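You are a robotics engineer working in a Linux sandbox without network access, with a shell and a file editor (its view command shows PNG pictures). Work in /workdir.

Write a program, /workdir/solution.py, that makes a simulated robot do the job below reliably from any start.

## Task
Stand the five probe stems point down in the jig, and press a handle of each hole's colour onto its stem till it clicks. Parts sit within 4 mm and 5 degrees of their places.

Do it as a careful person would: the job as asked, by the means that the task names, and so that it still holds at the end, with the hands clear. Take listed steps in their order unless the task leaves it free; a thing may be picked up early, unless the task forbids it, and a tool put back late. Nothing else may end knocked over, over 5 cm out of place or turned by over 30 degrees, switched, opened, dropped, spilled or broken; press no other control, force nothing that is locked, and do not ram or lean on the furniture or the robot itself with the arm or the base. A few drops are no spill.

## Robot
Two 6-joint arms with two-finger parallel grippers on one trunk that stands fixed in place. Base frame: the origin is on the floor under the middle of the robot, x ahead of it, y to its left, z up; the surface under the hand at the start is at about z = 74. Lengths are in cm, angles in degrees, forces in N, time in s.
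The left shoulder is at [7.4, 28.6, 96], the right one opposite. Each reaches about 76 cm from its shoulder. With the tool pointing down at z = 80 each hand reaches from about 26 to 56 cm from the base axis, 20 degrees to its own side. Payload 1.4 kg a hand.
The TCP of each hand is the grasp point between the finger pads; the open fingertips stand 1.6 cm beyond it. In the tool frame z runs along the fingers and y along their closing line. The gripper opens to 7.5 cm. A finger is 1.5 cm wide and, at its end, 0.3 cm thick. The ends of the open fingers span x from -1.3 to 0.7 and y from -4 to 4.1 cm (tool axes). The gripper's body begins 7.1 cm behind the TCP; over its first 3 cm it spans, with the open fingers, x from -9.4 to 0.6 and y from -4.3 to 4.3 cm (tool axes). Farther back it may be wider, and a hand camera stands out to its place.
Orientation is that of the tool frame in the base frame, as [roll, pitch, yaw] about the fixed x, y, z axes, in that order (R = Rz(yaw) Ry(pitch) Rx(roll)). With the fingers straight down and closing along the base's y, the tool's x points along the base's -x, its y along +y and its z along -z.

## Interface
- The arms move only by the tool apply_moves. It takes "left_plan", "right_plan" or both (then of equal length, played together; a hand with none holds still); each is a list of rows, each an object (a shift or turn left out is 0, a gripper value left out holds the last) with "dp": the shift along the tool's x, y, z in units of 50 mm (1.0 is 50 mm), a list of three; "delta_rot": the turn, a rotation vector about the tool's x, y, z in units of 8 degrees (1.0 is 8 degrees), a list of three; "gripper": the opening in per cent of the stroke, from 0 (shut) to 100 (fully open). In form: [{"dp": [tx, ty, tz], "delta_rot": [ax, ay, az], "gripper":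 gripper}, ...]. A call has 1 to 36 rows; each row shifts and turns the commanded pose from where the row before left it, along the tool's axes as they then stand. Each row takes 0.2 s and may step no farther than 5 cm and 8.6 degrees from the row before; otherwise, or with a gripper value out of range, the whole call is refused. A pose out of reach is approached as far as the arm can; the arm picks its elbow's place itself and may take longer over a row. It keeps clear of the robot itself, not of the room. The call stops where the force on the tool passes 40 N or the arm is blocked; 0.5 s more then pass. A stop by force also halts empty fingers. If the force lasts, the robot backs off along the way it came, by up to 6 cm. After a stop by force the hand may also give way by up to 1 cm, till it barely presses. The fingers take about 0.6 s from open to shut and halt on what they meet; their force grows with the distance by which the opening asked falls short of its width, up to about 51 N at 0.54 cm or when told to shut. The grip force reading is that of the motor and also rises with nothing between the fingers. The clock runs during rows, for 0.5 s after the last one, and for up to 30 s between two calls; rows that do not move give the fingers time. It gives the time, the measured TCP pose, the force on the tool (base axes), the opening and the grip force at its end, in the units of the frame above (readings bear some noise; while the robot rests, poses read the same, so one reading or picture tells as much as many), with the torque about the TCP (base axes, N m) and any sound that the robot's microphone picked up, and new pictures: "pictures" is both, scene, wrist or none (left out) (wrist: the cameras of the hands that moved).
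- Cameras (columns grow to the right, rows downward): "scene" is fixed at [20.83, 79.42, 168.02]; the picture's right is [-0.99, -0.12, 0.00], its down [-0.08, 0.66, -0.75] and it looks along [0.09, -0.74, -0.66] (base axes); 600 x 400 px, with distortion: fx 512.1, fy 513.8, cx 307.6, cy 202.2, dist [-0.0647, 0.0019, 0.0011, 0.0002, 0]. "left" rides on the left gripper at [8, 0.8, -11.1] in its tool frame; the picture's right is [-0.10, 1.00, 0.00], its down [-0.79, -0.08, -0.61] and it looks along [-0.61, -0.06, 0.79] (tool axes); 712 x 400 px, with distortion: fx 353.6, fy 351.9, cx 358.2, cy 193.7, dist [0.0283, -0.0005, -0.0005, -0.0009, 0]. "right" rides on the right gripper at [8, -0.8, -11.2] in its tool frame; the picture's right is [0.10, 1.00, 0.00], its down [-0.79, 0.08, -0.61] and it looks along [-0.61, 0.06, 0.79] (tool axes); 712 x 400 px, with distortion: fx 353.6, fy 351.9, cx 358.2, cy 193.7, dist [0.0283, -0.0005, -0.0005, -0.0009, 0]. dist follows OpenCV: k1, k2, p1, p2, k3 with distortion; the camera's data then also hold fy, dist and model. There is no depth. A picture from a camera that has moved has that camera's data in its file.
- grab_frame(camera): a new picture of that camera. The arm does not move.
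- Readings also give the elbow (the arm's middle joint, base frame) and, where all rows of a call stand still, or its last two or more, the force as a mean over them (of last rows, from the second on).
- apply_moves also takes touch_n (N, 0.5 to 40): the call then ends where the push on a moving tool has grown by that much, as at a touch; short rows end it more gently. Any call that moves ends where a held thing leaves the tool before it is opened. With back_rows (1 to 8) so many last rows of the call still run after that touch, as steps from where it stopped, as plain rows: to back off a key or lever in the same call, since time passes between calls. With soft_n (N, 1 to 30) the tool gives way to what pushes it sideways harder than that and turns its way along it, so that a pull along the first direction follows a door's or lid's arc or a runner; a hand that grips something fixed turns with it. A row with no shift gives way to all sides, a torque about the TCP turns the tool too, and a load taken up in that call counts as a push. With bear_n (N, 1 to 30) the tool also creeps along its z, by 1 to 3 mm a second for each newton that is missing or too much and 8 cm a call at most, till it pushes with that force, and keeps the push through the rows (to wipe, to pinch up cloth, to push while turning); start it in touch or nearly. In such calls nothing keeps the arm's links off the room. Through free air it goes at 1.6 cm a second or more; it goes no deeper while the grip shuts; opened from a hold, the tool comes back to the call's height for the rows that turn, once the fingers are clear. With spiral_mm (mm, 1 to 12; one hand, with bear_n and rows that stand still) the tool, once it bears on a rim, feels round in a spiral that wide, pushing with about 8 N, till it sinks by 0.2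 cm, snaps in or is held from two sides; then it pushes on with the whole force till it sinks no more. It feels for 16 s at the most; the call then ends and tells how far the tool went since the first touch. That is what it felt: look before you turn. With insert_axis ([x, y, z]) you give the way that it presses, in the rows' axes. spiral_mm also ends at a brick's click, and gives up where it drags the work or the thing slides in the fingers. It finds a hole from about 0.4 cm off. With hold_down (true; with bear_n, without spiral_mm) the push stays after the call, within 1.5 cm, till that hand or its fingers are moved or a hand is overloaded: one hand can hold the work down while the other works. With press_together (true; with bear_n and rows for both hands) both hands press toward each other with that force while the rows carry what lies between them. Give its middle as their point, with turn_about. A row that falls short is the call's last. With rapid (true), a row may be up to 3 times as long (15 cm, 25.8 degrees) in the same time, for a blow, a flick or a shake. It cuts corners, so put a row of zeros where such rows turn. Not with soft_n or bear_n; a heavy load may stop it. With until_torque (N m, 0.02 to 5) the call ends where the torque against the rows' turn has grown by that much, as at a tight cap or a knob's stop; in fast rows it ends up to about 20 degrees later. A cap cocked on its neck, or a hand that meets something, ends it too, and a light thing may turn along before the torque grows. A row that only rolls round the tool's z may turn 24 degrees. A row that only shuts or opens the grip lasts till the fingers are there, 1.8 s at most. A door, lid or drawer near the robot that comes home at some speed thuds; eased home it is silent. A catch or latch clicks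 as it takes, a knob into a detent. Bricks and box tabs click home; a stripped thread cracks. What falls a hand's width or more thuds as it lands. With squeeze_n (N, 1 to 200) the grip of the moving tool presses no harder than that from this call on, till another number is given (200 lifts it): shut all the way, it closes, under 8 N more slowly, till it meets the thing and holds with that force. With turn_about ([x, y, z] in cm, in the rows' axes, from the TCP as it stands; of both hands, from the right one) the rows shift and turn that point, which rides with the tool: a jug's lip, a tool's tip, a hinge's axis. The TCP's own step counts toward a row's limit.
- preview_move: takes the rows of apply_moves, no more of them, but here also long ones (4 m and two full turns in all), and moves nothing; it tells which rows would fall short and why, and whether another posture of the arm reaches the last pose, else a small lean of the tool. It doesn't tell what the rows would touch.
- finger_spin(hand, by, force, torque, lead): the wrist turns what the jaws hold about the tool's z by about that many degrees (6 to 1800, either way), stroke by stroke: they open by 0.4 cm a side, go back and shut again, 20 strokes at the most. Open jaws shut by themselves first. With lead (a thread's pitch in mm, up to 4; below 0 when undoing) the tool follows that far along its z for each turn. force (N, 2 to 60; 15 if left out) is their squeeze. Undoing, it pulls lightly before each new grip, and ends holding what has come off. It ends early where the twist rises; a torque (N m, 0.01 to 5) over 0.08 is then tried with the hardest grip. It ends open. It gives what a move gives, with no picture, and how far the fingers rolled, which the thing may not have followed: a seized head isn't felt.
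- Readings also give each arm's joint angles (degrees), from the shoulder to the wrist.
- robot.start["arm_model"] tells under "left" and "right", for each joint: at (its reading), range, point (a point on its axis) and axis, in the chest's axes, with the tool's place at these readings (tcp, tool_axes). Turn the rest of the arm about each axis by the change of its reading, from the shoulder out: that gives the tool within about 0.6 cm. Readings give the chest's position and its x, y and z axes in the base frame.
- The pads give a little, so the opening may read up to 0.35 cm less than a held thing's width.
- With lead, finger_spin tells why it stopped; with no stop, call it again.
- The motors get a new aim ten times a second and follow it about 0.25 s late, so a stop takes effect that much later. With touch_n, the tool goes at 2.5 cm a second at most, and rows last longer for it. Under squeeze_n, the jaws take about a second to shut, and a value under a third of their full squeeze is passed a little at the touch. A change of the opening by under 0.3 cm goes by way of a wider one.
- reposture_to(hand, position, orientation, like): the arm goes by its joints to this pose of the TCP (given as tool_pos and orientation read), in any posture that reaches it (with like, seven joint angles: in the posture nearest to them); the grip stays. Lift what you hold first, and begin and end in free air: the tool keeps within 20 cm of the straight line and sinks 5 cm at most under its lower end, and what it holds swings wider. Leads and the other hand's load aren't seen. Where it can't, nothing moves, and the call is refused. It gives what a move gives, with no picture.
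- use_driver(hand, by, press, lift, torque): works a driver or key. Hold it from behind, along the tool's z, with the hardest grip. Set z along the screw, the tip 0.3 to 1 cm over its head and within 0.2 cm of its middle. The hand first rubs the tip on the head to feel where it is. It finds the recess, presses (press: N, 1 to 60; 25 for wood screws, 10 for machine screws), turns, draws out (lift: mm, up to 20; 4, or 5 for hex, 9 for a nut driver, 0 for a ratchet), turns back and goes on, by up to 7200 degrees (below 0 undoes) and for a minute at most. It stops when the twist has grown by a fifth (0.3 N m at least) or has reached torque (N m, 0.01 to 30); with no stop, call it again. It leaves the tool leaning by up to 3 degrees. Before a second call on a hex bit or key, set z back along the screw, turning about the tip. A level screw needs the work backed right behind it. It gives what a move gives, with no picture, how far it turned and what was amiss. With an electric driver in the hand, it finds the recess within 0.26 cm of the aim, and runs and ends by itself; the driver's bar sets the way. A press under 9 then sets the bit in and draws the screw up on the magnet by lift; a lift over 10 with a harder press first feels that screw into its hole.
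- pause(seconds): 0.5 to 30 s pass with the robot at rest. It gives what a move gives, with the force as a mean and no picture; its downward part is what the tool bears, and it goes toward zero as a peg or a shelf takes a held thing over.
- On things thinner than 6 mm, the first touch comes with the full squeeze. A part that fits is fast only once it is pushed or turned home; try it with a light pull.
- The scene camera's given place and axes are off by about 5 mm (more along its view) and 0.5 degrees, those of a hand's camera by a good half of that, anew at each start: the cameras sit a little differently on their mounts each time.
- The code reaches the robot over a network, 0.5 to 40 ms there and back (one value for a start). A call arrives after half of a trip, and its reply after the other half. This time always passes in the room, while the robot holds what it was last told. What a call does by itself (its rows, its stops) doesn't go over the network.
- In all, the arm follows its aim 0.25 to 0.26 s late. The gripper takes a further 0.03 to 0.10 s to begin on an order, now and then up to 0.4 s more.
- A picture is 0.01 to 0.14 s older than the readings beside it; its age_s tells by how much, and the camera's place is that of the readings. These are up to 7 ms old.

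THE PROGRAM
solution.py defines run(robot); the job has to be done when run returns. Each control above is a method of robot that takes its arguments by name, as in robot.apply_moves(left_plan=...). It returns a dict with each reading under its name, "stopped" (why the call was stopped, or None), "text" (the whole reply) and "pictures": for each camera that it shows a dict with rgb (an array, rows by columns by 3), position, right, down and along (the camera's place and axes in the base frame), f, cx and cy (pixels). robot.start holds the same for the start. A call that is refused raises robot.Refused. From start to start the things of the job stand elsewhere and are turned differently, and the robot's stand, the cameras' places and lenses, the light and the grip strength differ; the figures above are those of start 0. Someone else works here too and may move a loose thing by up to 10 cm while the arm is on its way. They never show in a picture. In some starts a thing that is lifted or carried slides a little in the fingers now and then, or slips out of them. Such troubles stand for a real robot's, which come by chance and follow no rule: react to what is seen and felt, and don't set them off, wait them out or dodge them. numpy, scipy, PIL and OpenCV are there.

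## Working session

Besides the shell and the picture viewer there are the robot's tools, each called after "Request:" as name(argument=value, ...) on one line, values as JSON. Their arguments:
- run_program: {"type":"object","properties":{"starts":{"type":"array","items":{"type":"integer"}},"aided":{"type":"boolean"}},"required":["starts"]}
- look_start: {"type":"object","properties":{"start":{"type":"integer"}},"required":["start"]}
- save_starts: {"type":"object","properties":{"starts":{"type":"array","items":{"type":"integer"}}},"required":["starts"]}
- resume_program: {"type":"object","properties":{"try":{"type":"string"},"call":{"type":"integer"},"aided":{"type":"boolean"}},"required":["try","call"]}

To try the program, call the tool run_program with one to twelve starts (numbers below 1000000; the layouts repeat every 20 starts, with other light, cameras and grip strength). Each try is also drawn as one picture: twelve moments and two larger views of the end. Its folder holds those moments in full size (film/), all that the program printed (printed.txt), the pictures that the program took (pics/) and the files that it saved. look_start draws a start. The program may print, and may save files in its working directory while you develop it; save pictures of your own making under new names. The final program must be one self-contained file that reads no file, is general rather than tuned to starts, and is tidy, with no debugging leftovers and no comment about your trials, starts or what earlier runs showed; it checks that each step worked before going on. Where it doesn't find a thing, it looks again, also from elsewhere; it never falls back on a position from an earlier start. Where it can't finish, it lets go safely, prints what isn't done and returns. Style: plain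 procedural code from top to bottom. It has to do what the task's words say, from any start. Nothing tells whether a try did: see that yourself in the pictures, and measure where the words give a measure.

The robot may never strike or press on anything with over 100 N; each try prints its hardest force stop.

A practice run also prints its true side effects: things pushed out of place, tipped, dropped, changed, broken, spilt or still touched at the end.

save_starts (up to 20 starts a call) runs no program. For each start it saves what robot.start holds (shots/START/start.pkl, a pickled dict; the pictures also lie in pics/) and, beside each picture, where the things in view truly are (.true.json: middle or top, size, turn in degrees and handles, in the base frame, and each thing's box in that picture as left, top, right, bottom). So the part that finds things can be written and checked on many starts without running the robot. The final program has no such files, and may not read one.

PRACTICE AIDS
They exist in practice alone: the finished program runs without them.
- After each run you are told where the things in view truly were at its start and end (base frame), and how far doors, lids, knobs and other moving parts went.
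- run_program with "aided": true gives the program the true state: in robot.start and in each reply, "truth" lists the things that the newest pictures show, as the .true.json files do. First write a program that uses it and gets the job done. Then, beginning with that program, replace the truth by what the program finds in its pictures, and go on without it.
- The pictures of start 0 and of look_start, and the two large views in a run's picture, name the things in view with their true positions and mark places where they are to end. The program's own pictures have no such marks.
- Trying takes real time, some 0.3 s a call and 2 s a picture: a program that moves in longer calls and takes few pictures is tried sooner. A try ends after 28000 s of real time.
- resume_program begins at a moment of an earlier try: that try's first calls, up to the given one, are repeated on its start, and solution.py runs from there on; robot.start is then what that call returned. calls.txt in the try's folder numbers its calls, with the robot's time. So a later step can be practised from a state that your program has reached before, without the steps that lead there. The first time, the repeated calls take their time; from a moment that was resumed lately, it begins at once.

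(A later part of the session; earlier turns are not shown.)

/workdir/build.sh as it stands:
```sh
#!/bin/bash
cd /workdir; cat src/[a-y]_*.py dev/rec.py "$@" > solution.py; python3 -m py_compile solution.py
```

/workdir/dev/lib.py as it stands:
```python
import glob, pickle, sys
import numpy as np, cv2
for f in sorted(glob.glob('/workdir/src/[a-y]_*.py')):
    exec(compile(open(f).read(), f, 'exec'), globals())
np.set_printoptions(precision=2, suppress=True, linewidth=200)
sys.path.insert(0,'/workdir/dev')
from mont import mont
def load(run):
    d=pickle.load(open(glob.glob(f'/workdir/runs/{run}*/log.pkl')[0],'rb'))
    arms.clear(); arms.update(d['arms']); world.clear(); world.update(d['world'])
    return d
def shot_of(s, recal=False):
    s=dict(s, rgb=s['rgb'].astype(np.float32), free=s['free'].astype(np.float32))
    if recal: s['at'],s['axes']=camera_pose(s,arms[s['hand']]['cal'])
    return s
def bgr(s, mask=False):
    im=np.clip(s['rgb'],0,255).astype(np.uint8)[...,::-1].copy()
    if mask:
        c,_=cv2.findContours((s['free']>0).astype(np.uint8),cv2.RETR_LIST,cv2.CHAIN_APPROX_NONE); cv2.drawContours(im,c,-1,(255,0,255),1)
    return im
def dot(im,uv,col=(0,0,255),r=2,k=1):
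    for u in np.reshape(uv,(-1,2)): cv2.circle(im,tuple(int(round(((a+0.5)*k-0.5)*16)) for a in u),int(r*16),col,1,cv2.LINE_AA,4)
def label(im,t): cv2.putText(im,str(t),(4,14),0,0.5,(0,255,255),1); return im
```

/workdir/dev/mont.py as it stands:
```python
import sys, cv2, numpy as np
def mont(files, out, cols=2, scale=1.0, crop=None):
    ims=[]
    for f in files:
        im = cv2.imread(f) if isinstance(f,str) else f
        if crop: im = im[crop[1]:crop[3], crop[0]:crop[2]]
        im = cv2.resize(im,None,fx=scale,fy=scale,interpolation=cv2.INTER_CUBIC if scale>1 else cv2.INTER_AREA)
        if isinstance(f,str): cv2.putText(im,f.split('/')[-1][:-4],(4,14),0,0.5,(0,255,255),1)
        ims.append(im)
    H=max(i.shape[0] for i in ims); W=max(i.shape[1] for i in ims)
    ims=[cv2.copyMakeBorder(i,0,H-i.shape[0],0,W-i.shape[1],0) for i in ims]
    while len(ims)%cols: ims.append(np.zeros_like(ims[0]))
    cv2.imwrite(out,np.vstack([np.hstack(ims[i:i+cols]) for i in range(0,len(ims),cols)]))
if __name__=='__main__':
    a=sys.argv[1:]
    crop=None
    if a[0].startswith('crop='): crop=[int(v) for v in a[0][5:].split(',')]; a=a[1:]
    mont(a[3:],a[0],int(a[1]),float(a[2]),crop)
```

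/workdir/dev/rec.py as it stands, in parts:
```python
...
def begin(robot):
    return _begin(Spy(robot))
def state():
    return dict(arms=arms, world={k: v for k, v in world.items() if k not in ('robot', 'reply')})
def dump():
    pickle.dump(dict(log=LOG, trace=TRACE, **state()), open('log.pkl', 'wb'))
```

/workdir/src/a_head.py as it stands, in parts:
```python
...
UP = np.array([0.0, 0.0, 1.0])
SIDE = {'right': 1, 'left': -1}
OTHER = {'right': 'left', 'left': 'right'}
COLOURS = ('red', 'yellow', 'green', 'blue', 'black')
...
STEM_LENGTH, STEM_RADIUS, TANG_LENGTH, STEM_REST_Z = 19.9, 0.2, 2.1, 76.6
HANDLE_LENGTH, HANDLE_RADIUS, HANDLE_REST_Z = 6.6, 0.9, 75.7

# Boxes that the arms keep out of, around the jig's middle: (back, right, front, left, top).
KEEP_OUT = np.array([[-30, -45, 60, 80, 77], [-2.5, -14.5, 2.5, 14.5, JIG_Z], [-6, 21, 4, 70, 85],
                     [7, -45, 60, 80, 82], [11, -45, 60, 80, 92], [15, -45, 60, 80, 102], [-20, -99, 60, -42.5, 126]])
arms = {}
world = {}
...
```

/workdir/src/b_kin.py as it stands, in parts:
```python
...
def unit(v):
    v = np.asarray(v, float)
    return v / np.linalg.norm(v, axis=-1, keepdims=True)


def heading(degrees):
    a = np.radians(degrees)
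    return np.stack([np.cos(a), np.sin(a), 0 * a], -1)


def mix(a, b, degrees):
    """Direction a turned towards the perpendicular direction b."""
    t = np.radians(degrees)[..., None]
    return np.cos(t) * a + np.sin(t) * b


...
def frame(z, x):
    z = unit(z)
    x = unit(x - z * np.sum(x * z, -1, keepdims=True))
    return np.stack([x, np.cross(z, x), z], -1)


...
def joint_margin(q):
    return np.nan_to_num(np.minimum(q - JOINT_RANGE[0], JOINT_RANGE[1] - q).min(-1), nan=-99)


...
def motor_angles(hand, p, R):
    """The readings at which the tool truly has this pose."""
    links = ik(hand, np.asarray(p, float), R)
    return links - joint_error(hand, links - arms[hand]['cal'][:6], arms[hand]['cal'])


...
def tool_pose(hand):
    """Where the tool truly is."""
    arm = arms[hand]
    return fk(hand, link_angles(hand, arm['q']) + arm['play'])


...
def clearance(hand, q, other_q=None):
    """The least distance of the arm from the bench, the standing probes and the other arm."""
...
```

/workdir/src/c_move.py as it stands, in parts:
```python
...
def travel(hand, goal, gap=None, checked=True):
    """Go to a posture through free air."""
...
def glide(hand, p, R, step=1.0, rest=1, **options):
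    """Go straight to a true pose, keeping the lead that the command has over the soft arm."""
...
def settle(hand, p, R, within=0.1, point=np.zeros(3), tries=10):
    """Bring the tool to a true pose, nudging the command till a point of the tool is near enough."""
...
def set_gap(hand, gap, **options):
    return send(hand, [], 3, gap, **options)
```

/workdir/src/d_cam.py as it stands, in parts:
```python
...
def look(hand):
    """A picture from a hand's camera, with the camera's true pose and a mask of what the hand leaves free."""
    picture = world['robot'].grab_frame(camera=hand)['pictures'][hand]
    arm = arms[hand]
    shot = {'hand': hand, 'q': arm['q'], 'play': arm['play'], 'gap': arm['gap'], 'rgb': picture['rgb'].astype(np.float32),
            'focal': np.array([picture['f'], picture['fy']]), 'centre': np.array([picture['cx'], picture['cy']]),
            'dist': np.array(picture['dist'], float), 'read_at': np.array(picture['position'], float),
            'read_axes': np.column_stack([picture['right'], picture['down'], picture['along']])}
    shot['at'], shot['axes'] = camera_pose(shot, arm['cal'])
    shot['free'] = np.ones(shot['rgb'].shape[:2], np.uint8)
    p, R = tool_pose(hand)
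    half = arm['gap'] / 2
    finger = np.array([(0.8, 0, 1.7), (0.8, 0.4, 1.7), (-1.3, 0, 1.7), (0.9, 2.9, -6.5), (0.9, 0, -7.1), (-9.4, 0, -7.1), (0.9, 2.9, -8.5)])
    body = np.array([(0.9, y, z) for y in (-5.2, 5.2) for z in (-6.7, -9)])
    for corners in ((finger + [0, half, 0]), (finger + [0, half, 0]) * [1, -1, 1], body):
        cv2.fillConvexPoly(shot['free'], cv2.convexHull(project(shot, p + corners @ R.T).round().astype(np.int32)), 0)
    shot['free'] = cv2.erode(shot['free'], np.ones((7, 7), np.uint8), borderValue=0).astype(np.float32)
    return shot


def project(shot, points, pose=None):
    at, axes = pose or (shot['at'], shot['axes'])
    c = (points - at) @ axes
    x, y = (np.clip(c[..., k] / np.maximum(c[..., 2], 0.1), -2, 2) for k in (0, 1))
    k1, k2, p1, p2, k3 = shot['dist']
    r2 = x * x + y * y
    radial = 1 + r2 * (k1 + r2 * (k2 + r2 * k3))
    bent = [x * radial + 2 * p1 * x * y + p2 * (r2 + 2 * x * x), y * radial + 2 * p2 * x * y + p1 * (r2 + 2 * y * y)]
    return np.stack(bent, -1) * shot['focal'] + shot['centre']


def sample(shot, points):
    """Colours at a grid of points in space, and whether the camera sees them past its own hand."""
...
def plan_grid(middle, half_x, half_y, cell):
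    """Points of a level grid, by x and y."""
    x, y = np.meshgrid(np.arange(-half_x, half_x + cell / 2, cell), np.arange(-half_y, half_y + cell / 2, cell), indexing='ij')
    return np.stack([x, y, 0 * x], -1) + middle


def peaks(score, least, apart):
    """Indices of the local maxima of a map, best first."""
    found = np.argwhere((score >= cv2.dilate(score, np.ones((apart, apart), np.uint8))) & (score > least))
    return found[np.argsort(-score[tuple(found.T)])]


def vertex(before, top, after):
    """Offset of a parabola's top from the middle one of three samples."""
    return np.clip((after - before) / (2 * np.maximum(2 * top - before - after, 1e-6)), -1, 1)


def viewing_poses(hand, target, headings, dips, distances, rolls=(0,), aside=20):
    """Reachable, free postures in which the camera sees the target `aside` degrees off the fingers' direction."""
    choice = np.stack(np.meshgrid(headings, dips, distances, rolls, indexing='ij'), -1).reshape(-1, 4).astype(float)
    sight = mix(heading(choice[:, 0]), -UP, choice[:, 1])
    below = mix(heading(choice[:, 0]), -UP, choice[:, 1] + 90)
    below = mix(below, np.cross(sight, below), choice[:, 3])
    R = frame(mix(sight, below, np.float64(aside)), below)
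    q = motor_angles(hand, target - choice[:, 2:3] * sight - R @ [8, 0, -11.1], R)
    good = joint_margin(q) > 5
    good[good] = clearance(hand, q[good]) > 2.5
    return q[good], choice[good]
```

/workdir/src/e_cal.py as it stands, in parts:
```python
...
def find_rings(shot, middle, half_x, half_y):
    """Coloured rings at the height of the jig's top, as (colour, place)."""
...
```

View /workdir/v/a.png

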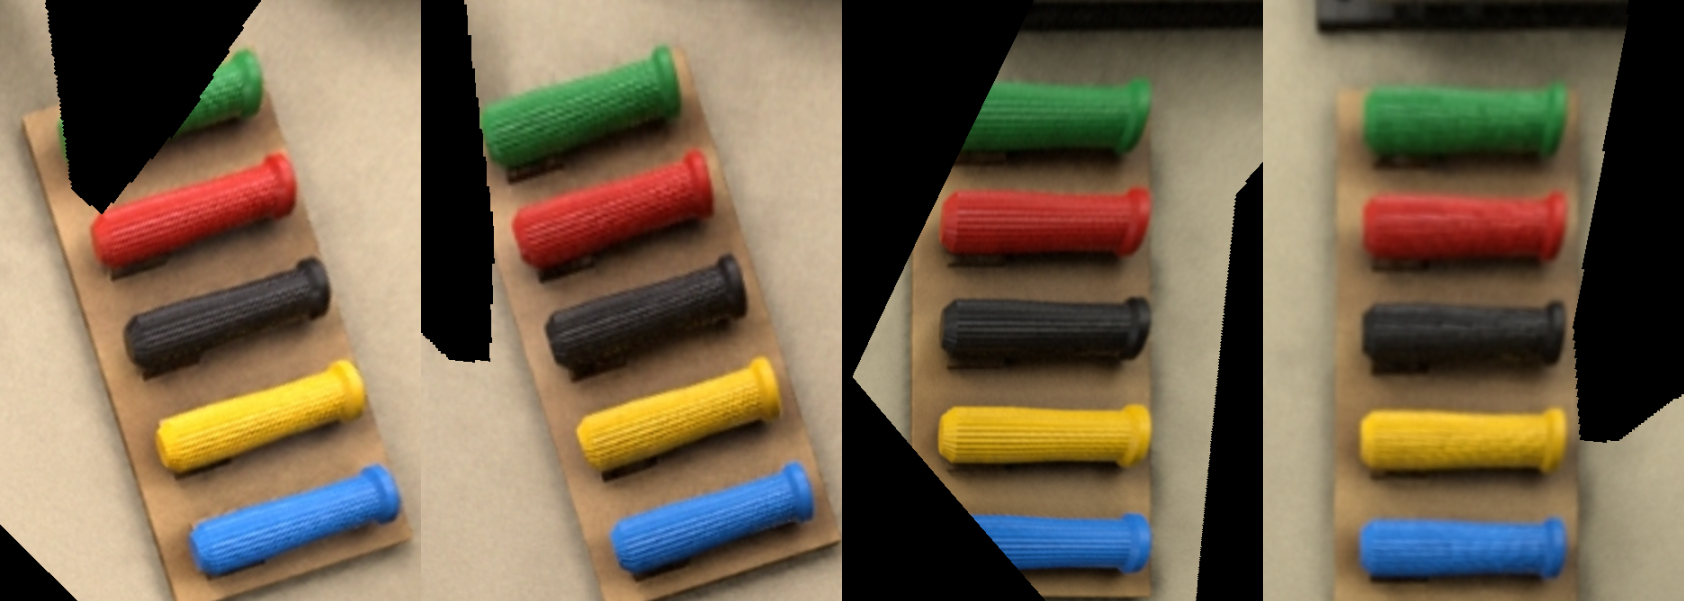

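```bash
cd /workdir && python3 - <<'E'
s=open('src/d_cam.py').read()
old=s[s.index("    shot['free'] = np.ones("):s.index("def project(")]
new='''    shot['free'] = np.ones(shot['rgb'].shape[:2], np.uint8)
    for owner in SIDE:
        p, R = tool_pose(owner)
        for corners in hand_hulls(arms[owner]['gap']):
            corners = p + corners @ R.T
            if owner == hand or ((corners - shot['at']) @ shot['axes'][:, 2]).min() > 3:
                cv2.fillConvexPoly(shot['free'], cv2.convexHull(project(shot, corners).round().astype(np.int32)), 0)
    shot['free'] = cv2.erode(shot['free'], np.ones((7, 7), np.uint8), borderValue=0).astype(np.float32)
    shot['white'] = np.percentile(shot['rgb'].max(-1)[shot['free'] > 0], 80)
    return shot


def hand_hulls(gap):
    """Corners of the two fingers and of the gripper's body, in the tool's frame."""
    finger = np.array([(0.8, 0, 1.7), (0.8, 0.4, 1.7), (-1.3, 0, 1.7), (-1.3, 0.4, 1.7), (0.9, 2.9, -6.5), (0.9, 0, -7.1),
                       (-9.4, 0, -7.1), (0.9, 2.9, -8.5)]) + [0, gap / 2, 0]
    body = np.array([(x, y, z) for x in (0.9, -9.4) for y in (-5.2, 5.2) for z in (-6.7, -9)])
    return finger, finger * [1, -1, 1], body


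'''
s=s.replace(old,new)
open('src/d_cam.py','w').write(s)
s=open('src/a_head.py').read()
s=s.replace('''HANDLE_LENGTH, HANDLE_RADIUS, HANDLE_REST_Z = 6.6, 0.9, 75.7
''','''HANDLE_LENGTH, HANDLE_RADIUS, HANDLE_REST_Z = 6.6, 0.9, 75.7
STEM_OUTLINE = np.array([[0, 1.5, STEM_LENGTH], [0.04, STEM_RADIUS, STEM_RADIUS]])
HANDLE_OUTLINE = np.array([[0, 0.15, 0.6, 0.9, 2.0, 3.8, 6.0, HANDLE_LENGTH], [0.85, 0.98, 0.98, 0.77, 0.78, 0.9, 0.9, 0.6]])
''')
open('src/a_head.py','w').write(s)
E
cat > src/f_see.py <<'E'
# ---------------------------------------------------------------- seeing the parts

def new_part(name, end, axis):
    """A stem, or the handle of a colour: its point or bore, and its axis from there to the other end."""
    outline = STEM_OUTLINE if name == 'stem' else HANDLE_OUTLINE
    return {'name': name, 'end': np.array(end, float), 'axis': unit(axis), 'outline': outline,
            'length': outline[0, -1], 'radius': outline[1].max()}


def along(part, distance):
    return part['end'] + np.asarray(distance, float)[..., None] * part['axis']


def likeness(view, name, white, cell):
    """How much each place of a view looks like the part: a stem stands out thinly, a handle has its colour."""
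    log = np.log(np.clip(view, 0, 255) + 12)
    if name == 'stem':
        levels = (log * 45).astype(np.uint8)
        off = log - (cv2.medianBlur(levels, int(0.7 / cell) * 2 + 1) + 0.5) / 45
        return np.clip(np.linalg.norm(off, axis=-1) / 0.5, 0, 1), np.clip(-off.max(-1) / 0.9, 0, 1)
    red, green, blue = np.moveaxis(log, -1, 0)
    value = {'red': (red - np.maximum(green, blue) - 0.5) / 0.5,
             'yellow': np.minimum((green - blue - 0.55) / 0.5, (green - red + 0.55) / 0.2),
             'green': (green - np.maximum(red, blue) - 0.05) / 0.4,
             'blue': np.minimum((blue - red - 0.1) / 0.7, (blue - green + 0.05) / 0.2),
             'black': np.minimum((0.62 - view.max(-1) / white) / 0.3, (0.9 - np.ptp(log, axis=-1)) / 0.5)}[name]
    return np.clip(value, 0, 1),


def slopes(layers, blur):
    smooth = [cv2.GaussianBlur(layer.astype(np.float32), (0, 0), blur) for layer in layers]
    return np.stack([slope for layer in smooth for slope in np.gradient(layer)], -1)


def match(shot, part, slack, slide, swing):
    """Lay the part's outline onto one picture, up to slack across, slide along and swing degrees off the guess.

    Returns the part as it seems to lie, the direction across it, the stretch of it that shows and how well it fits.
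    """
    cell, half = 0.04, part['length'] / 2
    middle = along(part, half)
    across = unit(np.cross(part['axis'], middle - shot['at']))
    plane = np.array([part['axis'], across])
    inner = np.ceil(np.array([half + 4 * part['radius'], part['radius'] + 0.3]) / cell).astype(int)
    search = np.ceil(np.array([slide, slack]) / cell).astype(int) + 1
    outer = inner + search + [10, int((half + 1) * np.radians(swing) / cell) + 20]
    view, seen = sample(shot, middle + plan_grid(np.zeros(3), *(outer * cell), cell)[..., :2] @ plane)
    seen = cv2.erode(seen.astype(np.float32), np.ones((5, 5)))
    found = slopes(likeness(view, part['name'], shot['white'], cell), 1.2) * seen[..., None]

    s, t = np.arange(-inner[0], inner[0] + 1) * cell + half, np.arange(-inner[1], inner[1] + 1) * cell
    discs = np.linspace(0, part['length'], int(part['length'] / cell))
    rays = along(part, discs) - shot['at']
    slant = np.linalg.norm(np.cross(rays, part['axis']), axis=1) / np.maximum(abs(rays @ part['axis']), 0.3)
    widths = np.sqrt(np.maximum(np.interp(discs, *part['outline']) ** 2 - (np.maximum(abs(s[:, None] - discs) - cell, 0) * slant) ** 2, 0))
    pieces = [widths.max(1)] + [widths[:, discs > STEM_LENGTH - TANG_LENGTH].max(1) for _ in range(part['name'] == 'stem')]
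    model = slopes([np.clip((w[:, None] - abs(t)) / cell + 0.5, 0, 1) * (w[:, None] > 0) for w in pieces], 1.6)
    model[..., 2:] *= 2

    def turned(image, angle):
        M = cv2.getRotationMatrix2D((float(outer[1]), float(outer[0])), -angle, 1)
        M[:, 2] -= (outer - inner - search)[::-1]
        return cv2.warpAffine(image, M, tuple(int(n) for n in 2 * (inner + search)[::-1] + 1))

    step = np.degrees(0.07 / half)
    angles = step * np.arange(-int(swing / step) - 1, int(swing / step) + 2)
    score = np.array([cv2.matchTemplate(turned(found, angle), model, cv2.TM_CCORR) for angle in angles])
    a, i, j = np.array(np.unravel_index(np.argmax(score[1:-1, 1:-1, 1:-1]), np.array(score.shape) - 2)) + 1
    angle = angles[a] + step * vertex(*score[a - 1:a + 2, i, j])
    shift = cell * (np.array([i + vertex(*score[a, i - 1:i + 2, j]), j + vertex(*score[a, i, j - 1:j + 2])]) - search)
    plane = np.array([mix(*plane, angle), mix(*plane, angle + 90)])
    shows = turned(seen, angles[a])[i:i + len(s), j:j + len(t)]
    power = (model ** 2 * shows[..., None]).sum(1)
    stretch = s[power[:, 1] > 0.3 * np.median((model[..., 1] ** 2).sum(1))]
    ends = np.average(np.clip(s, 0, part['length']), weights=power[:, ::2].sum(1) + 1e-9)
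    return {'part': new_part(part['name'], middle + (shift - [half, 0]) @ plane, plane[0]), 'across': plane[1],
            'stretch': (stretch[0], stretch[-1]) if len(stretch) else (0, 0), 'ends': ends,
            'end_share': power[:, ::2].sum() / (model[..., ::2] ** 2).sum(), 'share': power.sum() / (model ** 2).sum(),
            'fit': score[a, i, j] / (power.sum() + 0.1 * (model ** 2).sum())}


def flipped(part):
    return new_part(part['name'], along(part, part['length']), -part['axis'])


def spot(shot, name, z):
    """Parts of one kind that lie at about the height z, from one picture; the best fit comes first."""
    cell = 0.1
    grid = plan_grid(np.r_[shot['at'][:2], z], 36, 36, cell)
    view, seen = sample(shot, grid)
    seen &= (np.linalg.norm(grid - shot['at'], axis=-1) < 1.6 * (shot['at'][2] - z)) & (grid[..., 0] < world['jig'][0] + 10)
    like = (likeness(view, name, shot['white'], cell)[0] * seen).astype(np.float32)
    guesses = []
    if name == 'stem':
        lines = cv2.HoughLinesP((like > 0.6).astype(np.uint8), 1, np.pi / 360, 100, minLineLength=130, maxLineGap=20)
        for j0, i0, j1, i1 in [] if lines is None else lines.reshape(-1, 4):
            guesses.append(((grid[i0, j0] + grid[i1, j1]) / 2, unit(grid[i1, j1] - grid[i0, j0])))
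    else:
        window, axes = plan_grid(np.zeros(3), 4.4, 4.4, cell), heading(np.arange(0.0, 180, 10))
        scores = []
        for axis in axes:
            out = np.maximum(abs(window @ axis) - HANDLE_LENGTH / 2, abs(window @ np.cross(UP, axis)) - HANDLE_RADIUS)
            inside, around = out < -0.1, (out > 0.25) & (out < 0.8)
            scores.append(cv2.filter2D(like, -1, (inside / inside.sum() - around / around.sum()).astype(np.float32)))
        guesses = [(grid[i, j], axes[np.argmax(np.array(scores)[:, i, j])]) for i, j in peaks(np.max(scores, axis=0), 0.5, 31)[:4]]
    found, tried = [], []
    for middle, axis in guesses:
        if not any(np.linalg.norm(np.cross(middle - at, way)) < 0.7 and abs(axis @ way) > 0.99 for at, way in tried):
            tried.append((middle, axis))
            guess = new_part(name, middle, axis)
            guess['end'] = along(guess, -guess['length'] / 2)
            reach = (0.4, 4.5, 2.5) if name == 'stem' else (0.5, 0.8, 9)
            best = max((match(shot, part, *reach) for part in (guess, flipped(guess))), key=lambda m: m['fit'] * m['share'])
            ends = along(best['part'], [0, guess['length']]) - shot['at']
            ends = shot['at'] + ends * (z - shot['at'][2]) / ends[:, 2:]
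            best['part'] = new_part(name, ends.mean(0) - guess['length'] / 2 * unit(ends[1] - ends[0]), ends[1] - ends[0])
            found.append(best)
    return sorted(found, key=lambda m: -m['fit'] * m['share'])

E
cat >> dev/lib.py <<'E'
_shot_of=shot_of
def shot_of(s,recal=False):
    s=_shot_of(s,recal)
    if 'white' not in s: s['white']=np.percentile(s['rgb'].max(-1)[s['free']>0],80)
    return s
def draw(im,s,part,col=(0,255,0),k=1,off=(0,0)):
    ss=np.r_[part['outline'][0]]; r=part['outline'][1]
    w=unit(np.cross(part['axis'],part['end']-s['at']))
    P=np.vstack([along(part,ss)+r[:,None]*w,(along(part,ss)-r[:,None]*w)[::-1]])
    uv=((project(s,P)-off+0.5)*k-0.5)*16
    cv2.polylines(im,[uv.round().astype(np.int32)],True,col,1,cv2.LINE_AA,4)
    dot(im,project(s,part['end'])-off,col,3,k)
E
cat > dev/t10.py <<'E'
from lib import *
import time
ims=[]
for run in sys.argv[1:]:
  d=load(run)
  for s in d['log'][-4:]:
    s=shot_of(s,True); im=bgr(s)
    for name in ('stem',)+COLOURS:
        t0=time.time()
        f=spot(s,name,STEM_REST_Z if name=='stem' else HANDLE_REST_Z)
        print(s['id'],name,'%.1fs'%(time.time()-t0),[(round(m['fit'],2),round(m['share'],2)) for m in f].__repr__().replace('np.float32','').replace('np.float64',''))
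        for m in f:
            draw(im,s,m['part'],(0,255,0) if m['fit']>0.4 else (0,0,255))
    ims.append(im)
mont(ims,'/workdir/v/a.png',2,1)
E
cd dev; export OMP_NUM_THREADS=1 OPENBLAS_NUM_THREADS=1; python3 t10.py 007_start0
```

```text
27 stem 4.4s [((0.59), (1.0)), ((0.58), (1.0)), ((0.55), (1.0)), ((0.36), (1.0)), ((0.33), (1.0)), ((0.34), (0.79)), ((0.27), (0.96)), ((0.32), (0.79)), ((0.08), (1.0))]
27 red 0.9s [((0.5), (1.0))]
27 yellow 0.8s [((0.53), (0.88))]
27 green 0.6s []
27 blue 1.0s [((0.78), (0.76)), ((0.25), (0.77))]
27 black 1.0s [((0.25), (1.0)), ((0.19), (1.0))]
28 stem 3.6s [((0.54), (0.95)), ((0.5), (1.0)), ((0.52), (0.89)), ((0.37), (0.9)), ((0.34), (0.97)), ((0.39), (0.79)), ((0.22), (0.93)), ((0.22), (0.81))]
28 red 0.6s []
28 yellow 0.6s []
28 green 0.6s []
28 blue 0.6s []
28 black 1.0s [((0.35), (0.92)), ((0.22), (0.97))]
29 stem 2.3s [((0.46), (0.95)), ((0.48), (0.8)), ((0.4), (0.88)), ((0.25), (0.84)), ((0.13), (1.0))]
29 red 1.0s [((0.69), (1.0)), ((0.35), (1.0))]
29 yellow 0.8s [((0.64), (1.0))]
29 green 0.8s [((0.65), (0.91))]
29 blue 0.8s [((0.83), (1.0))]
29 black 1.4s [((0.42), (1.0)), ((0.32), (1.0)), ((0.3), (0.88)), ((0.14), (0.56))]
30 stem 1.5s [((0.35), (1.0)), ((0.25), (1.0)), ((0.2), (1.0))]
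30 red 1.0s [((0.71), (0.98)), ((0.26), (0.69))]
30 yellow 1.2s [((0.72), (1.0)), ((0.24), (1.0)), ((0.2), (1.0))]
30 green 0.8s [((0.18), (0.99))]
30 blue 0.8s [((0.82), (1.0))]
30 black 1.5s [((0.36), (1.0)), ((0.23), (0.92)), ((0.21), (1.0)), ((0.07), (0.99))]
```

View /workdir/v/a.png

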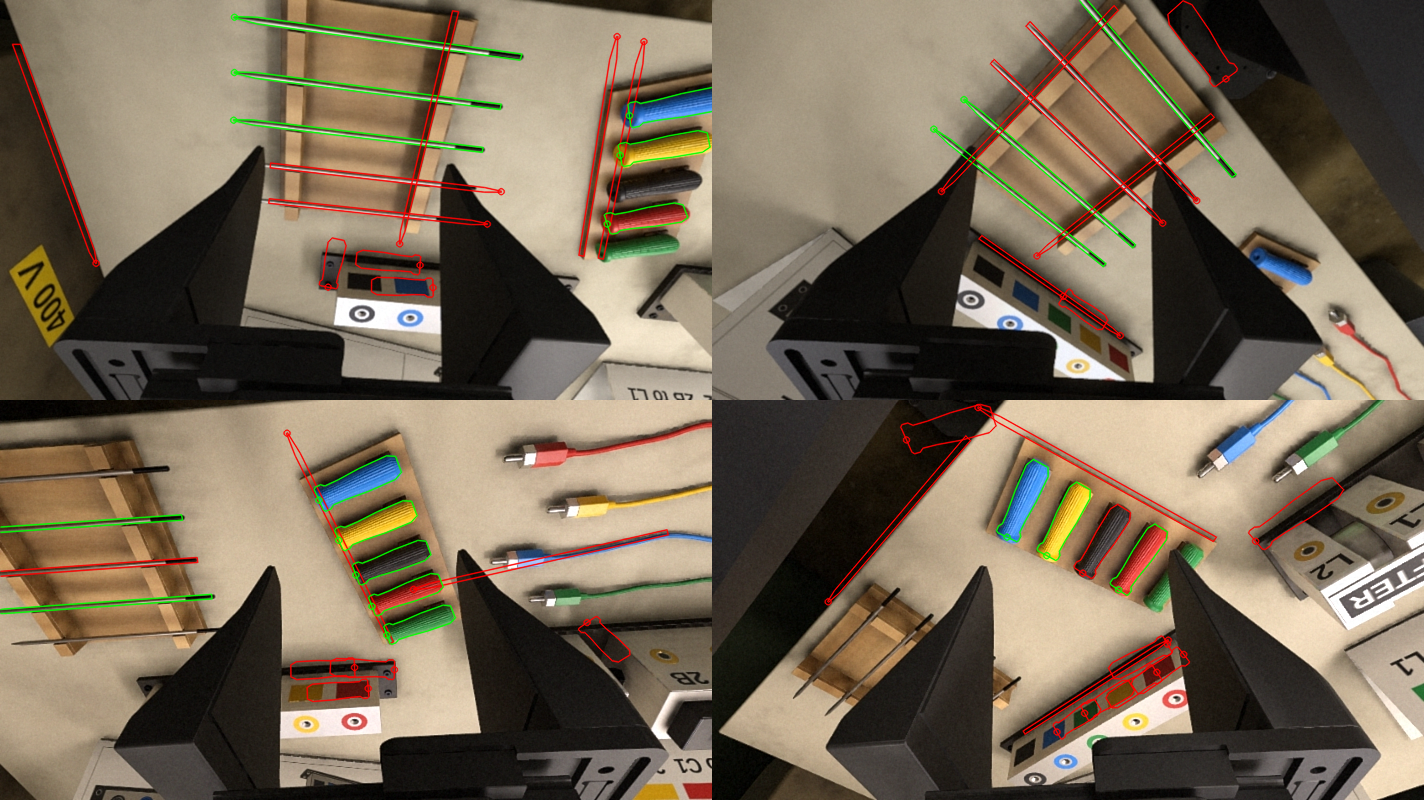

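```bash
cd /workdir && cat >> src/f_see.py <<'E'

def locate(shots, part, reach, shift, tilt, axes=np.eye(3)):
    """The part's place from several pictures, and the matches that were used.

    reach is how far to search; shift and tilt tell how far the guess may be off along the given axes.
    """
    guess, length = part, part['length']
    for limits in (reach, (0.2, 0.3, np.degrees(0.25 / length))):
        matches = [(shot, match(shot, part, *limits)) for shot in shots]
        matches = [(shot, m) for shot, m in matches if m['fit'] > 0.2 and m['share'] > 0.12]
        rows = [np.r_[way, way] / 2 / spread for way, spread in zip(axes.T, shift)]
        rows += [np.r_[-way, way] / (length * np.radians(spread)) for way, spread in zip(axes.T, tilt)]
        rows.append(np.r_[-part['axis'], part['axis']] / 0.01)
        aims = [0] * 6 + [length * (1 - part['axis'] @ guess['axis']) / 0.01]
        for shot, m in matches:
            lengthwise = unit(np.cross(m['across'], along(m['part'], m['ends']) - shot['at']))
            for s, way in ((m['stretch'][0], m['across'] / 0.04), (m['stretch'][1], m['across'] / 0.04),
                           (m['ends'], lengthwise * np.sqrt(m['end_share']) / 0.1)):
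                rows.append(np.r_[(1 - s / length) * way, s / length * way])
                aims.append(way @ (along(m['part'], s) - along(guess, s)))
        ends = along(guess, [0, length]) + np.linalg.lstsq(np.array(rows), np.array(aims), rcond=None)[0].reshape(2, 3)
        part = new_part(part['name'], ends[0], ends[1] - ends[0])
    return part, [dict(m, hand=shot['hand']) for shot, m in matches]


def carried(part, p, R):
    """A part given in the tool's frame, in the base frame."""
    return dict(part, end=p + R @ part['end'], axis=R @ part['axis'])


def in_tool(part, p, R):
    return dict(part, end=R.T @ (part['end'] - p), axis=R.T @ part['axis'])


def anchor(shot):
    """Shift a picture's camera so that the rings in it lie where the jig's holes are."""
    places = {hole['colour']: hole['at'] for hole in world['holes']}
    off = [at - places[name] for name, at in find_rings(shot, world['jig'], 5, 14) if np.linalg.norm(at - places[name]) < 0.7]
    if off:
        shot['at'] = shot['at'] - np.median(off, axis=0)
    return shot

E
cat > dev/e5.py <<'E'

def grip_pose(part, where, lean, roll, floor):
    down = frame(part['axis'], -UP)[:, 0]
    down = mix(down, np.cross(part['axis'], down), np.float64(roll))
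    R = frame(mix(down, -part['axis'], np.float64(lean)), -part['axis'])
    p = along(part, where)
    tips = p + np.array([(x, y, 1.6) for x in (-1.0, 0.7) for y in (-1.8, 1.8)]) @ R.T
    return p - down * max(floor - tips[:, 2].min(), 0) / -down[2], R, down

def survey(hand, dx, dy, name, z):
    tgt = np.array([world['jig'][0] + dx, world['jig'][1] + dy, 76])
    q, c = viewing_poses(hand, tgt, np.arange(-60, 61, 10), (60, 70, 80), (34,), (0,), aside=20)
    k = np.argmin(abs(c[:, 0]) / 2 + abs(c[:, 1] - 75))
    travel(hand, q[k], 7.5); s = look(hand)
    return s, [m for m in spot(s, name, z) if m['fit'] > 0.42 and m['share'] > 0.9]

def show(tag, hand):
    r = world['reply']; p, R = tool_pose(hand)
    print(tag, 'n', world['n'], 'p', p, 'pitch %.1f' % np.degrees(np.arcsin(-R[2, 2])), 'lead', arms[hand]['aim'] - arms[hand]['q'], 'F', r[hand + '_ft_force'], 'gap', r[hand + '_finger_gap'], r[hand + '_grasp_force'])

def truth(name, near):
    c = [t for t in world.get('truth', []) if t['name'] == name]
    if c:
        t = min(c, key=lambda t: np.linalg.norm(np.array(t['centre']) - near)); print('   truth', {k: t[k] for k in ('centre', 'yaw', 'tilt') if k in t})

def pick(hand, part, where, gap, floor):
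    best = max(((joint_margin(motor_angles(hand, np.array([p, p - 7 * d]), R)).min() - abs(b) * 0.7, b) for b in (0, 8, -8, 15, -15) for p, R, d in [grip_pose(part, where, 20, b, floor)]))
    roll = best[1]; print('roll', best)
    p, R, down = grip_pose(part, where, 20, roll, floor)
    travel(hand, motor_angles(hand, p - 7 * down, R), gap)
    s = look(hand)
    new, ms = locate([s], part, (1.0, 1.0, 5), (1, 1, 0.03), (5, 5, 0.2))
    print('hover', new['end'] - part['end'], [(m['fit'], m['share']) for m in ms]); part = new
    p, R, down = grip_pose(part, where, 20, roll, floor)
    settle(hand, p - 3 * down, R, 0.15)
    s = look(hand)
    new, ms = locate([s], part, (0.5, 0.5, 3), (1, 1, 0.03), (5, 5, 0.2))
    print('low', new['end'] - part['end'], [(m['fit'], m['share']) for m in ms]); part = new
    p, R, down = grip_pose(part, where, 20, roll, floor)
    settle(hand, p, R, 0.15); show('down', hand); print('want', p)
    set_gap(hand, 0); show('shut', hand)
    held = in_tool(part, *tool_pose(hand)); print('held', held['end'], held['axis'])
    arms[hand]['holds'] = held
    look(hand)
    glide(hand, p + 8 * UP, R); show('lifted', hand)
    look(hand)

def place_pose(hand, end, psi, axis=UP):
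    held = arms[hand]['holds']
    R = frame(axis, heading(np.float64(psi))) @ frame(held['axis'], np.array([0, 0, 1.0])).T
    return end - R @ held['end'], R

def observer(hand, target, psi, q_other, dip=30):
    eye = OTHER[hand]
    q, c = viewing_poses(eye, target, psi - SIDE[hand] * np.arange(50, 121, 10), (15, 22, 30, 38, 45), (18, 22, 26, 30), (0, -30, 30), aside=24)
    ok = clearance(eye, q, q_other) > 3
    q, c = q[ok], c[ok]
    k = np.argmin(abs(abs(c[:, 0] - psi) - 90) / 3 + abs(c[:, 1] - dip) / 3 + c[:, 2] + abs(c[:, 3]) / 10)
    print('observer', c[k], q[k])
    return q[k]

def run(robot):
    try:
        begin(robot)
        print(world['jig'])
        s, f = survey('right', -17, -12, 'stem', STEM_REST_Z)
        print([(m['part']['end'], m['fit']) for m in f])
        part = f[0]['part']; hand = 'right'
        pick(hand, part, 10, 2.6, 75)
        hole = world['holes'][0]; psi = 25
        p, R = place_pose(hand, hole['at'] + 2 * UP, psi)
        qh = motor_angles(hand, p, R); print(qh, clearance(hand, qh))
        travel(hand, motor_angles(hand, p + 3 * UP, R))
        travel('left', observer(hand, hole['at'] + 2 * UP, psi, qh))
        settle(hand, p, R, 0.1, arms[hand]['holds']['end'])
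        for k in range(2):
            shots = [look(hand), anchor(look('left'))]
            pose = tool_pose(hand)
            part, ms = locate(shots, carried(arms[hand]['holds'], *pose), (0.8, 0.8, 6), (0.5, 0.3, 0.5), (5, 2, 5), pose[1])
            arms[hand]['holds'] = in_tool(part, *pose)
            print('seen', part['end'] - hole['at'], part['axis'], 'held', arms[hand]['holds']['end'], arms[hand]['holds']['axis'], [(m['hand'], m['fit'], m['share']) for m in ms])
            truth('probe stem', along(part, 10))
            p, R = place_pose(hand, hole['at'] + 0.7 * UP, psi)
            settle(hand, p, R, 0.07, arms[hand]['holds']['end'])
        pickle.dump(state(), open('state.pkl', 'wb')); print('STATE at call', world['n'])
        for d in np.arange(0, 6.1, 0.5):
            p, R = place_pose(hand, hole['at'] - d * UP, psi)
            glide(hand, p, R); show('d=%.1f' % d, hand)
            pt = carried(arms[hand]['holds'], *tool_pose(hand))['end'] - hole['at']; print('   point', pt)
            if pt[2] + d > 1.0: break
        look('left'); truth('probe stem', hole['at'] + 6 * UP)
        p, R = tool_pose(hand)
        glide(hand, p + 0.3 * UP, R)
        set_gap(hand, 3.0); arms[hand]['holds'] = None
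        look('left'); truth('probe stem', hole['at'] + 6 * UP)
        p, R = tool_pose(hand)
        glide(hand, p - 6 * heading(np.float64(psi)), R)
        look('left'); look(hand); truth('probe stem', hole['at'] + 6 * UP)
    finally:
        dump()
E
./build.sh dev/e5.py
```

```text
(no output)
```

Request:
run_program(starts=[0], aided=true)

```text
start 0: the program ran to its end; ended at 179 s after 128 calls; force stops 0; side effects: none; picture: runs/008_start0/film.png
truly, at the start (base frame, cm): probe stem middle [23.5, -21.4, 76.6], turned 90.0 degrees; probe stem middle [27.1, -21.6, 76.6], turned 90.0 degrees; probe stem middle [30.7, -21.8, 76.6], turned 90.0 degrees; probe stem middle [34.3, -21.4, 76.6], turned 90.0 degrees; probe stem middle [37.9, -21.6, 76.6], turned 90.0 degrees; red handle middle [36.0, 5.2, 75.7], turned 102.0 degrees; yellow handle middle [29.2, 2.9, 75.7], turned 102.0 degrees; green handle middle [39.4, 6.4, 75.7], turned 102.0 degrees; blue handle middle [25.8, 1.8, 75.7], turned 102.0 degrees; black handle middle [32.6, 4.1, 75.7], turned 102.0 degrees; handle board middle [32.6, 4.1, 74.5], turned -71.0 degrees; red hose plug middle [25.2, 14.9, 74.7], turned 90.0 degrees; blue hose plug middle [33.8, 14.9, 74.7], turned 90.0 degrees; stem rest middle [30.7, -21.6, 75.4], turned -90.0 degrees; yellow hose plug middle [29.5, 18.9, 74.7], turned 90.0 degrees; green hose plug middle [38.1, 18.9, 74.7], turned 90.0 degrees
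truly, at the end (base frame, cm): probe stem middle [23.4, -21.4, 76.6], turned 13.0 degrees; probe stem middle [47.8, -19.6, 84.9], turned -151.0 degrees; probe stem middle [30.6, -21.8, 76.6], turned 10.0 degrees; probe stem middle [34.2, -21.4, 76.6], turned 16.0 degrees; probe stem middle [37.8, -21.6, 76.6], turned 16.0 degrees; red handle middle [36.0, 5.2, 75.7], turned 102.0 degrees; yellow handle middle [29.2, 2.9, 75.7], turned 102.0 degrees; green handle middle [39.4, 6.4, 75.7], turned 102.0 degrees; blue handle middle [25.8, 1.8, 75.7], turned 102.0 degrees; black handle middle [32.6, 4.1, 75.7], turned 102.0 degrees; stem rest middle [30.6, -21.6, 75.4], turned -90.0 degrees; handle board middle [32.6, 4.1, 74.5], turned -71.0 degrees; leaflet middle [69.1, -14.6, 87.3], turned -103.0 degrees; blue hose plug middle [33.8, 14.9, 74.7], turned 90.0 degrees; green hose plug middle [38.1, 18.9, 74.7], turned 90.0 degrees; red hose plug middle [25.2, 14.9, 74.7], turned 90.0 degrees
, -19.7, 92.3], 'yaw': -152.0, 'tilt': 0}
seen [-0.06  0.02  0.39] [0. 0. 1.] held [9.42 0.22 3.54] [-0.94 -0.01 -0.35] [('right', np.float32(0.50846493), np.float32(0.14561087)), ('left', np.float32(0.32730216), np.float32(0.35626948))]
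   truth {'centre': [47.8, -19.6, 91.1], 'yaw': -151.0, 'tilt': 1}
STATE at call 108
d=0.0 n 109 p [ 47.15 -20.45  89.25] pitch 21.4 lead [-0.18  0.47  0.65 -1.1  -0.06  0.17] F [0.0, -1.0, 3.4] gap 0.3 50.8
   point [-0.25 -0.05 -0.18]
d=0.5 n 110 p [ 47.16 -20.45  88.97] pitch 20.5 lead [-0.18  0.78  0.73 -1.74 -0.21  0.06] F [-0.6, 0.1, 3.1] gap 0.3 51.3
   point [-0.1  -0.03 -0.47]
d=1.0 n 111 p [ 47.27 -20.43  88.33] pitch 20.1 lead [-0.07  0.34  0.69 -1.08 -0.28 -0.09] F [0.4, 0.8, 3.5] gap 0.3 51.2
   point [ 0.09 -0.   -1.11]
d=1.5 n 112 p [ 47.2  -20.44  88.  ] pitch 20.1 lead [-0.21  0.44  0.58 -0.87 -0.58 -0.31] F [-0.4, -0.4, 2.2] gap 0.3 50.9
   point [ 0.02 -0.01 -1.44]
d=2.0 n 113 p [ 47.12 -20.43  87.46] pitch 20.3 lead [-0.21  0.67  0.41 -0.96 -0.58 -0.44] F [0.8, -0.6, 5.0] gap 0.3 50.7
   point [-0.1  -0.   -1.98]
d=2.5 n 114 p [ 47.18 -20.37  86.85] pitch 20.4 lead [-0.3   0.56  0.44 -1.02 -0.67 -0.6 ] F [0.6, -1.2, 3.4] gap 0.3 51.1
   point [-0.06  0.06 -2.59]
d=3.0 n 115 p [ 47.2  -20.36  86.44] pitch 20.4 lead [-0.37  0.66  0.56 -1.37 -0.75 -0.78] F [0.8, -0.7, 3.7] gap 0.3 51.4
   point [-0.03  0.06 -2.99]
d=3.5 n 116 p [ 47.21 -20.36  85.96] pitch 20.5 lead [-0.38  0.85  0.78 -2.   -0.88 -0.93] F [0.0, 0.1, 3.6] gap 0.3 51.3
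   point [-0.04  0.06 -3.48]
d=4.0 n 117 p [ 47.16 -20.28  85.32] pitch 20.3 lead [-0.28  0.54  0.77 -1.71 -0.53 -0.72] F [-0.2, -0.3, 2.9] gap 0.3 51.3
   point [-0.04  0.11 -4.12]
d=4.5 n 118 p [ 47.13 -20.31  85.09] pitch 20.3 lead [-0.48  0.99  0.71 -2.1  -0.45 -0.5 ] F [0.6, 0.3, 3.5] gap 0.3 51.1
   point [-0.06  0.08 -4.35]
d=5.0 n 119 p [ 47.13 -20.37  84.28] pitch 20.3 lead [-0.35  0.6   0.56 -1.46 -0.01 -0.17] F [0.4, 0.9, 4.5] gap 0.3 50.9
   point [-0.06  0.01 -5.16]
d=5.5 n 120 p [ 47.15 -20.37  83.97] pitch 20.2 lead [-0.44  0.7   0.47 -1.44  0.08  0.09] F [-0.2, -0.3, 3.1] gap 0.3 50.4
   point [-0.03  0.   -5.47]
d=6.0 n 121 p [ 47.16 -20.37  83.62] pitch 20.2 lead [-0.39  1.21  0.42 -1.88  0.38  0.4 ] F [-2.8, -0.2, 5.6] gap 0.3 51.0
   point [-0.02  0.01 -5.82]
   truth {'centre': [47.9, -19.5, 84.9], 'yaw': -151.0, 'tilt': 1}
   truth {'centre': [47.8, -19.6, 84.9], 'yaw': -151.0, 'tilt': 1}
   truth {'centre': [47.8, -19.6, 84.9], 'yaw': -151.0, 'tilt': 1}
```

```bash
cd /workdir/dev && head -22 ../runs/008_start0/printed.txt | cut -c1-400; cat > sh.py <<'E'
from lib import *
# usage: sh.py run cols scale ids...
d=load(sys.argv[1]); ims=[]
for i in sys.argv[4:]:
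    s=shot_of(d['log'][int(i)]); im=bgr(s,True)
    for h in SIDE:
        if s['holds'][h]: draw(im,s,carried(s['holds'][h],*s['tool'][h]))
    ims.append(label(im,f"{s['id']} {s['hand']} n{s['n']}"))
mont(ims,'/workdir/v/a.png',int(sys.argv[2]),float(sys.argv[3]))
E
python3 sh.py 008_start0 2 1 -12 -11 -10 -9 -6 -5 -4 -1
```

```text
[ 47.38 -10.7   79.37  88.98]
[(array([ 26.07, -31.85,  76.6 ]), np.float32(0.5872469)), (array([ 46.8 , -46.74,  76.6 ]), np.float32(0.56278163)), (array([ 29.68, -32.13,  76.6 ]), np.float32(0.54301333)), (array([ 33.27, -31.84,  76.6 ]), np.float32(0.52501297))]
roll (np.float64(39.46800416593638), 0)
hover [-0.12  0.08 -0.  ] [(np.float32(0.5631186), np.float32(0.9236436))]
low [-0.01 -0.88  0.  ] [(np.float32(0.48655847), np.float32(0.85046667))]
down n 70 p [ 26.13 -22.73  76.75] pitch 69.7 lead [-0.74  0.29  0.29 -0.02  0.41 -0.54] F [-1.0, -0.3, 2.0] gap 2.55 0.1
want [ 26.13 -22.66  76.85]
shut n 71 p [ 26.18 -22.84  76.73] pitch 69.7 lead [-0.42  0.29  0.25  0.05  0.38 -0.42] F [-1.3, 0.4, 2.7] gap 0.3 51.0
held [9.16 0.06 3.52] [-0.94 -0.   -0.35]
lifted n 73 p [ 25.88 -23.13  84.05] pitch 68.7 lead [-0.3  -1.41 -0.48  0.83  0.01 -0.02] F [2.0, 0.2, -2.8] gap 0.3 51.5
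[  8.9    4.97 145.36 -42.    74.85  -5.52] 1.5690730773219514
observer [-65.  22.  26.   0.] [ 43.77  36.45  85.06  16.02  75.29 -16.59]
seen [-0.28  0.04  1.81] [ 0.01 -0.01  1.  ] held [9.18 0.19 3.5 ] [-0.94 -0.01 -0.35] [('right', np.float32(0.47906107), np.float32(0.14681895)), ('left', np.float32(0.33021697), np.float32(0.29695472))]
   truth {'centre': [47.6, -19.7, 92.3], 'yaw': -152.0, 'tilt': 0}
seen [-0.06  0.02  0.39] [0. 0. 1.] held [9.42 0.22 3.54] [-0.94 -0.01 -0.35] [('right', np.float32(0.50846493), np.float32(0.14561087)), ('left', np.float32(0.32730216), np.float32(0.35626948))]
   truth {'centre': [47.8, -19.6, 91.1], 'yaw': -151.0, 'tilt': 1}
STATE at call 108
d=0.0 n 109 p [ 47.15 -20.45  89.25] pitch 21.4 lead [-0.18  0.47  0.65 -1.1  -0.06  0.17] F [0.0, -1.0, 3.4] gap 0.3 50.8
   point [-0.25 -0.05 -0.18]
d=0.5 n 110 p [ 47.16 -20.45  88.97] pitch 20.5 lead [-0.18  0.78  0.73 -1.74 -0.21  0.06] F [-0.6, 0.1, 3.1] gap 0.3 51.3
   point [-0.1  -0.03 -0.47]
d=1.0 n 111 p [ 47.27 -20.43  88.33] pitch 20.1 lead [-0.07  0.34  0.69 -1.08 -0.28 -0.09] F [0.4, 0.8, 3.5] gap 0.3 51.2
```

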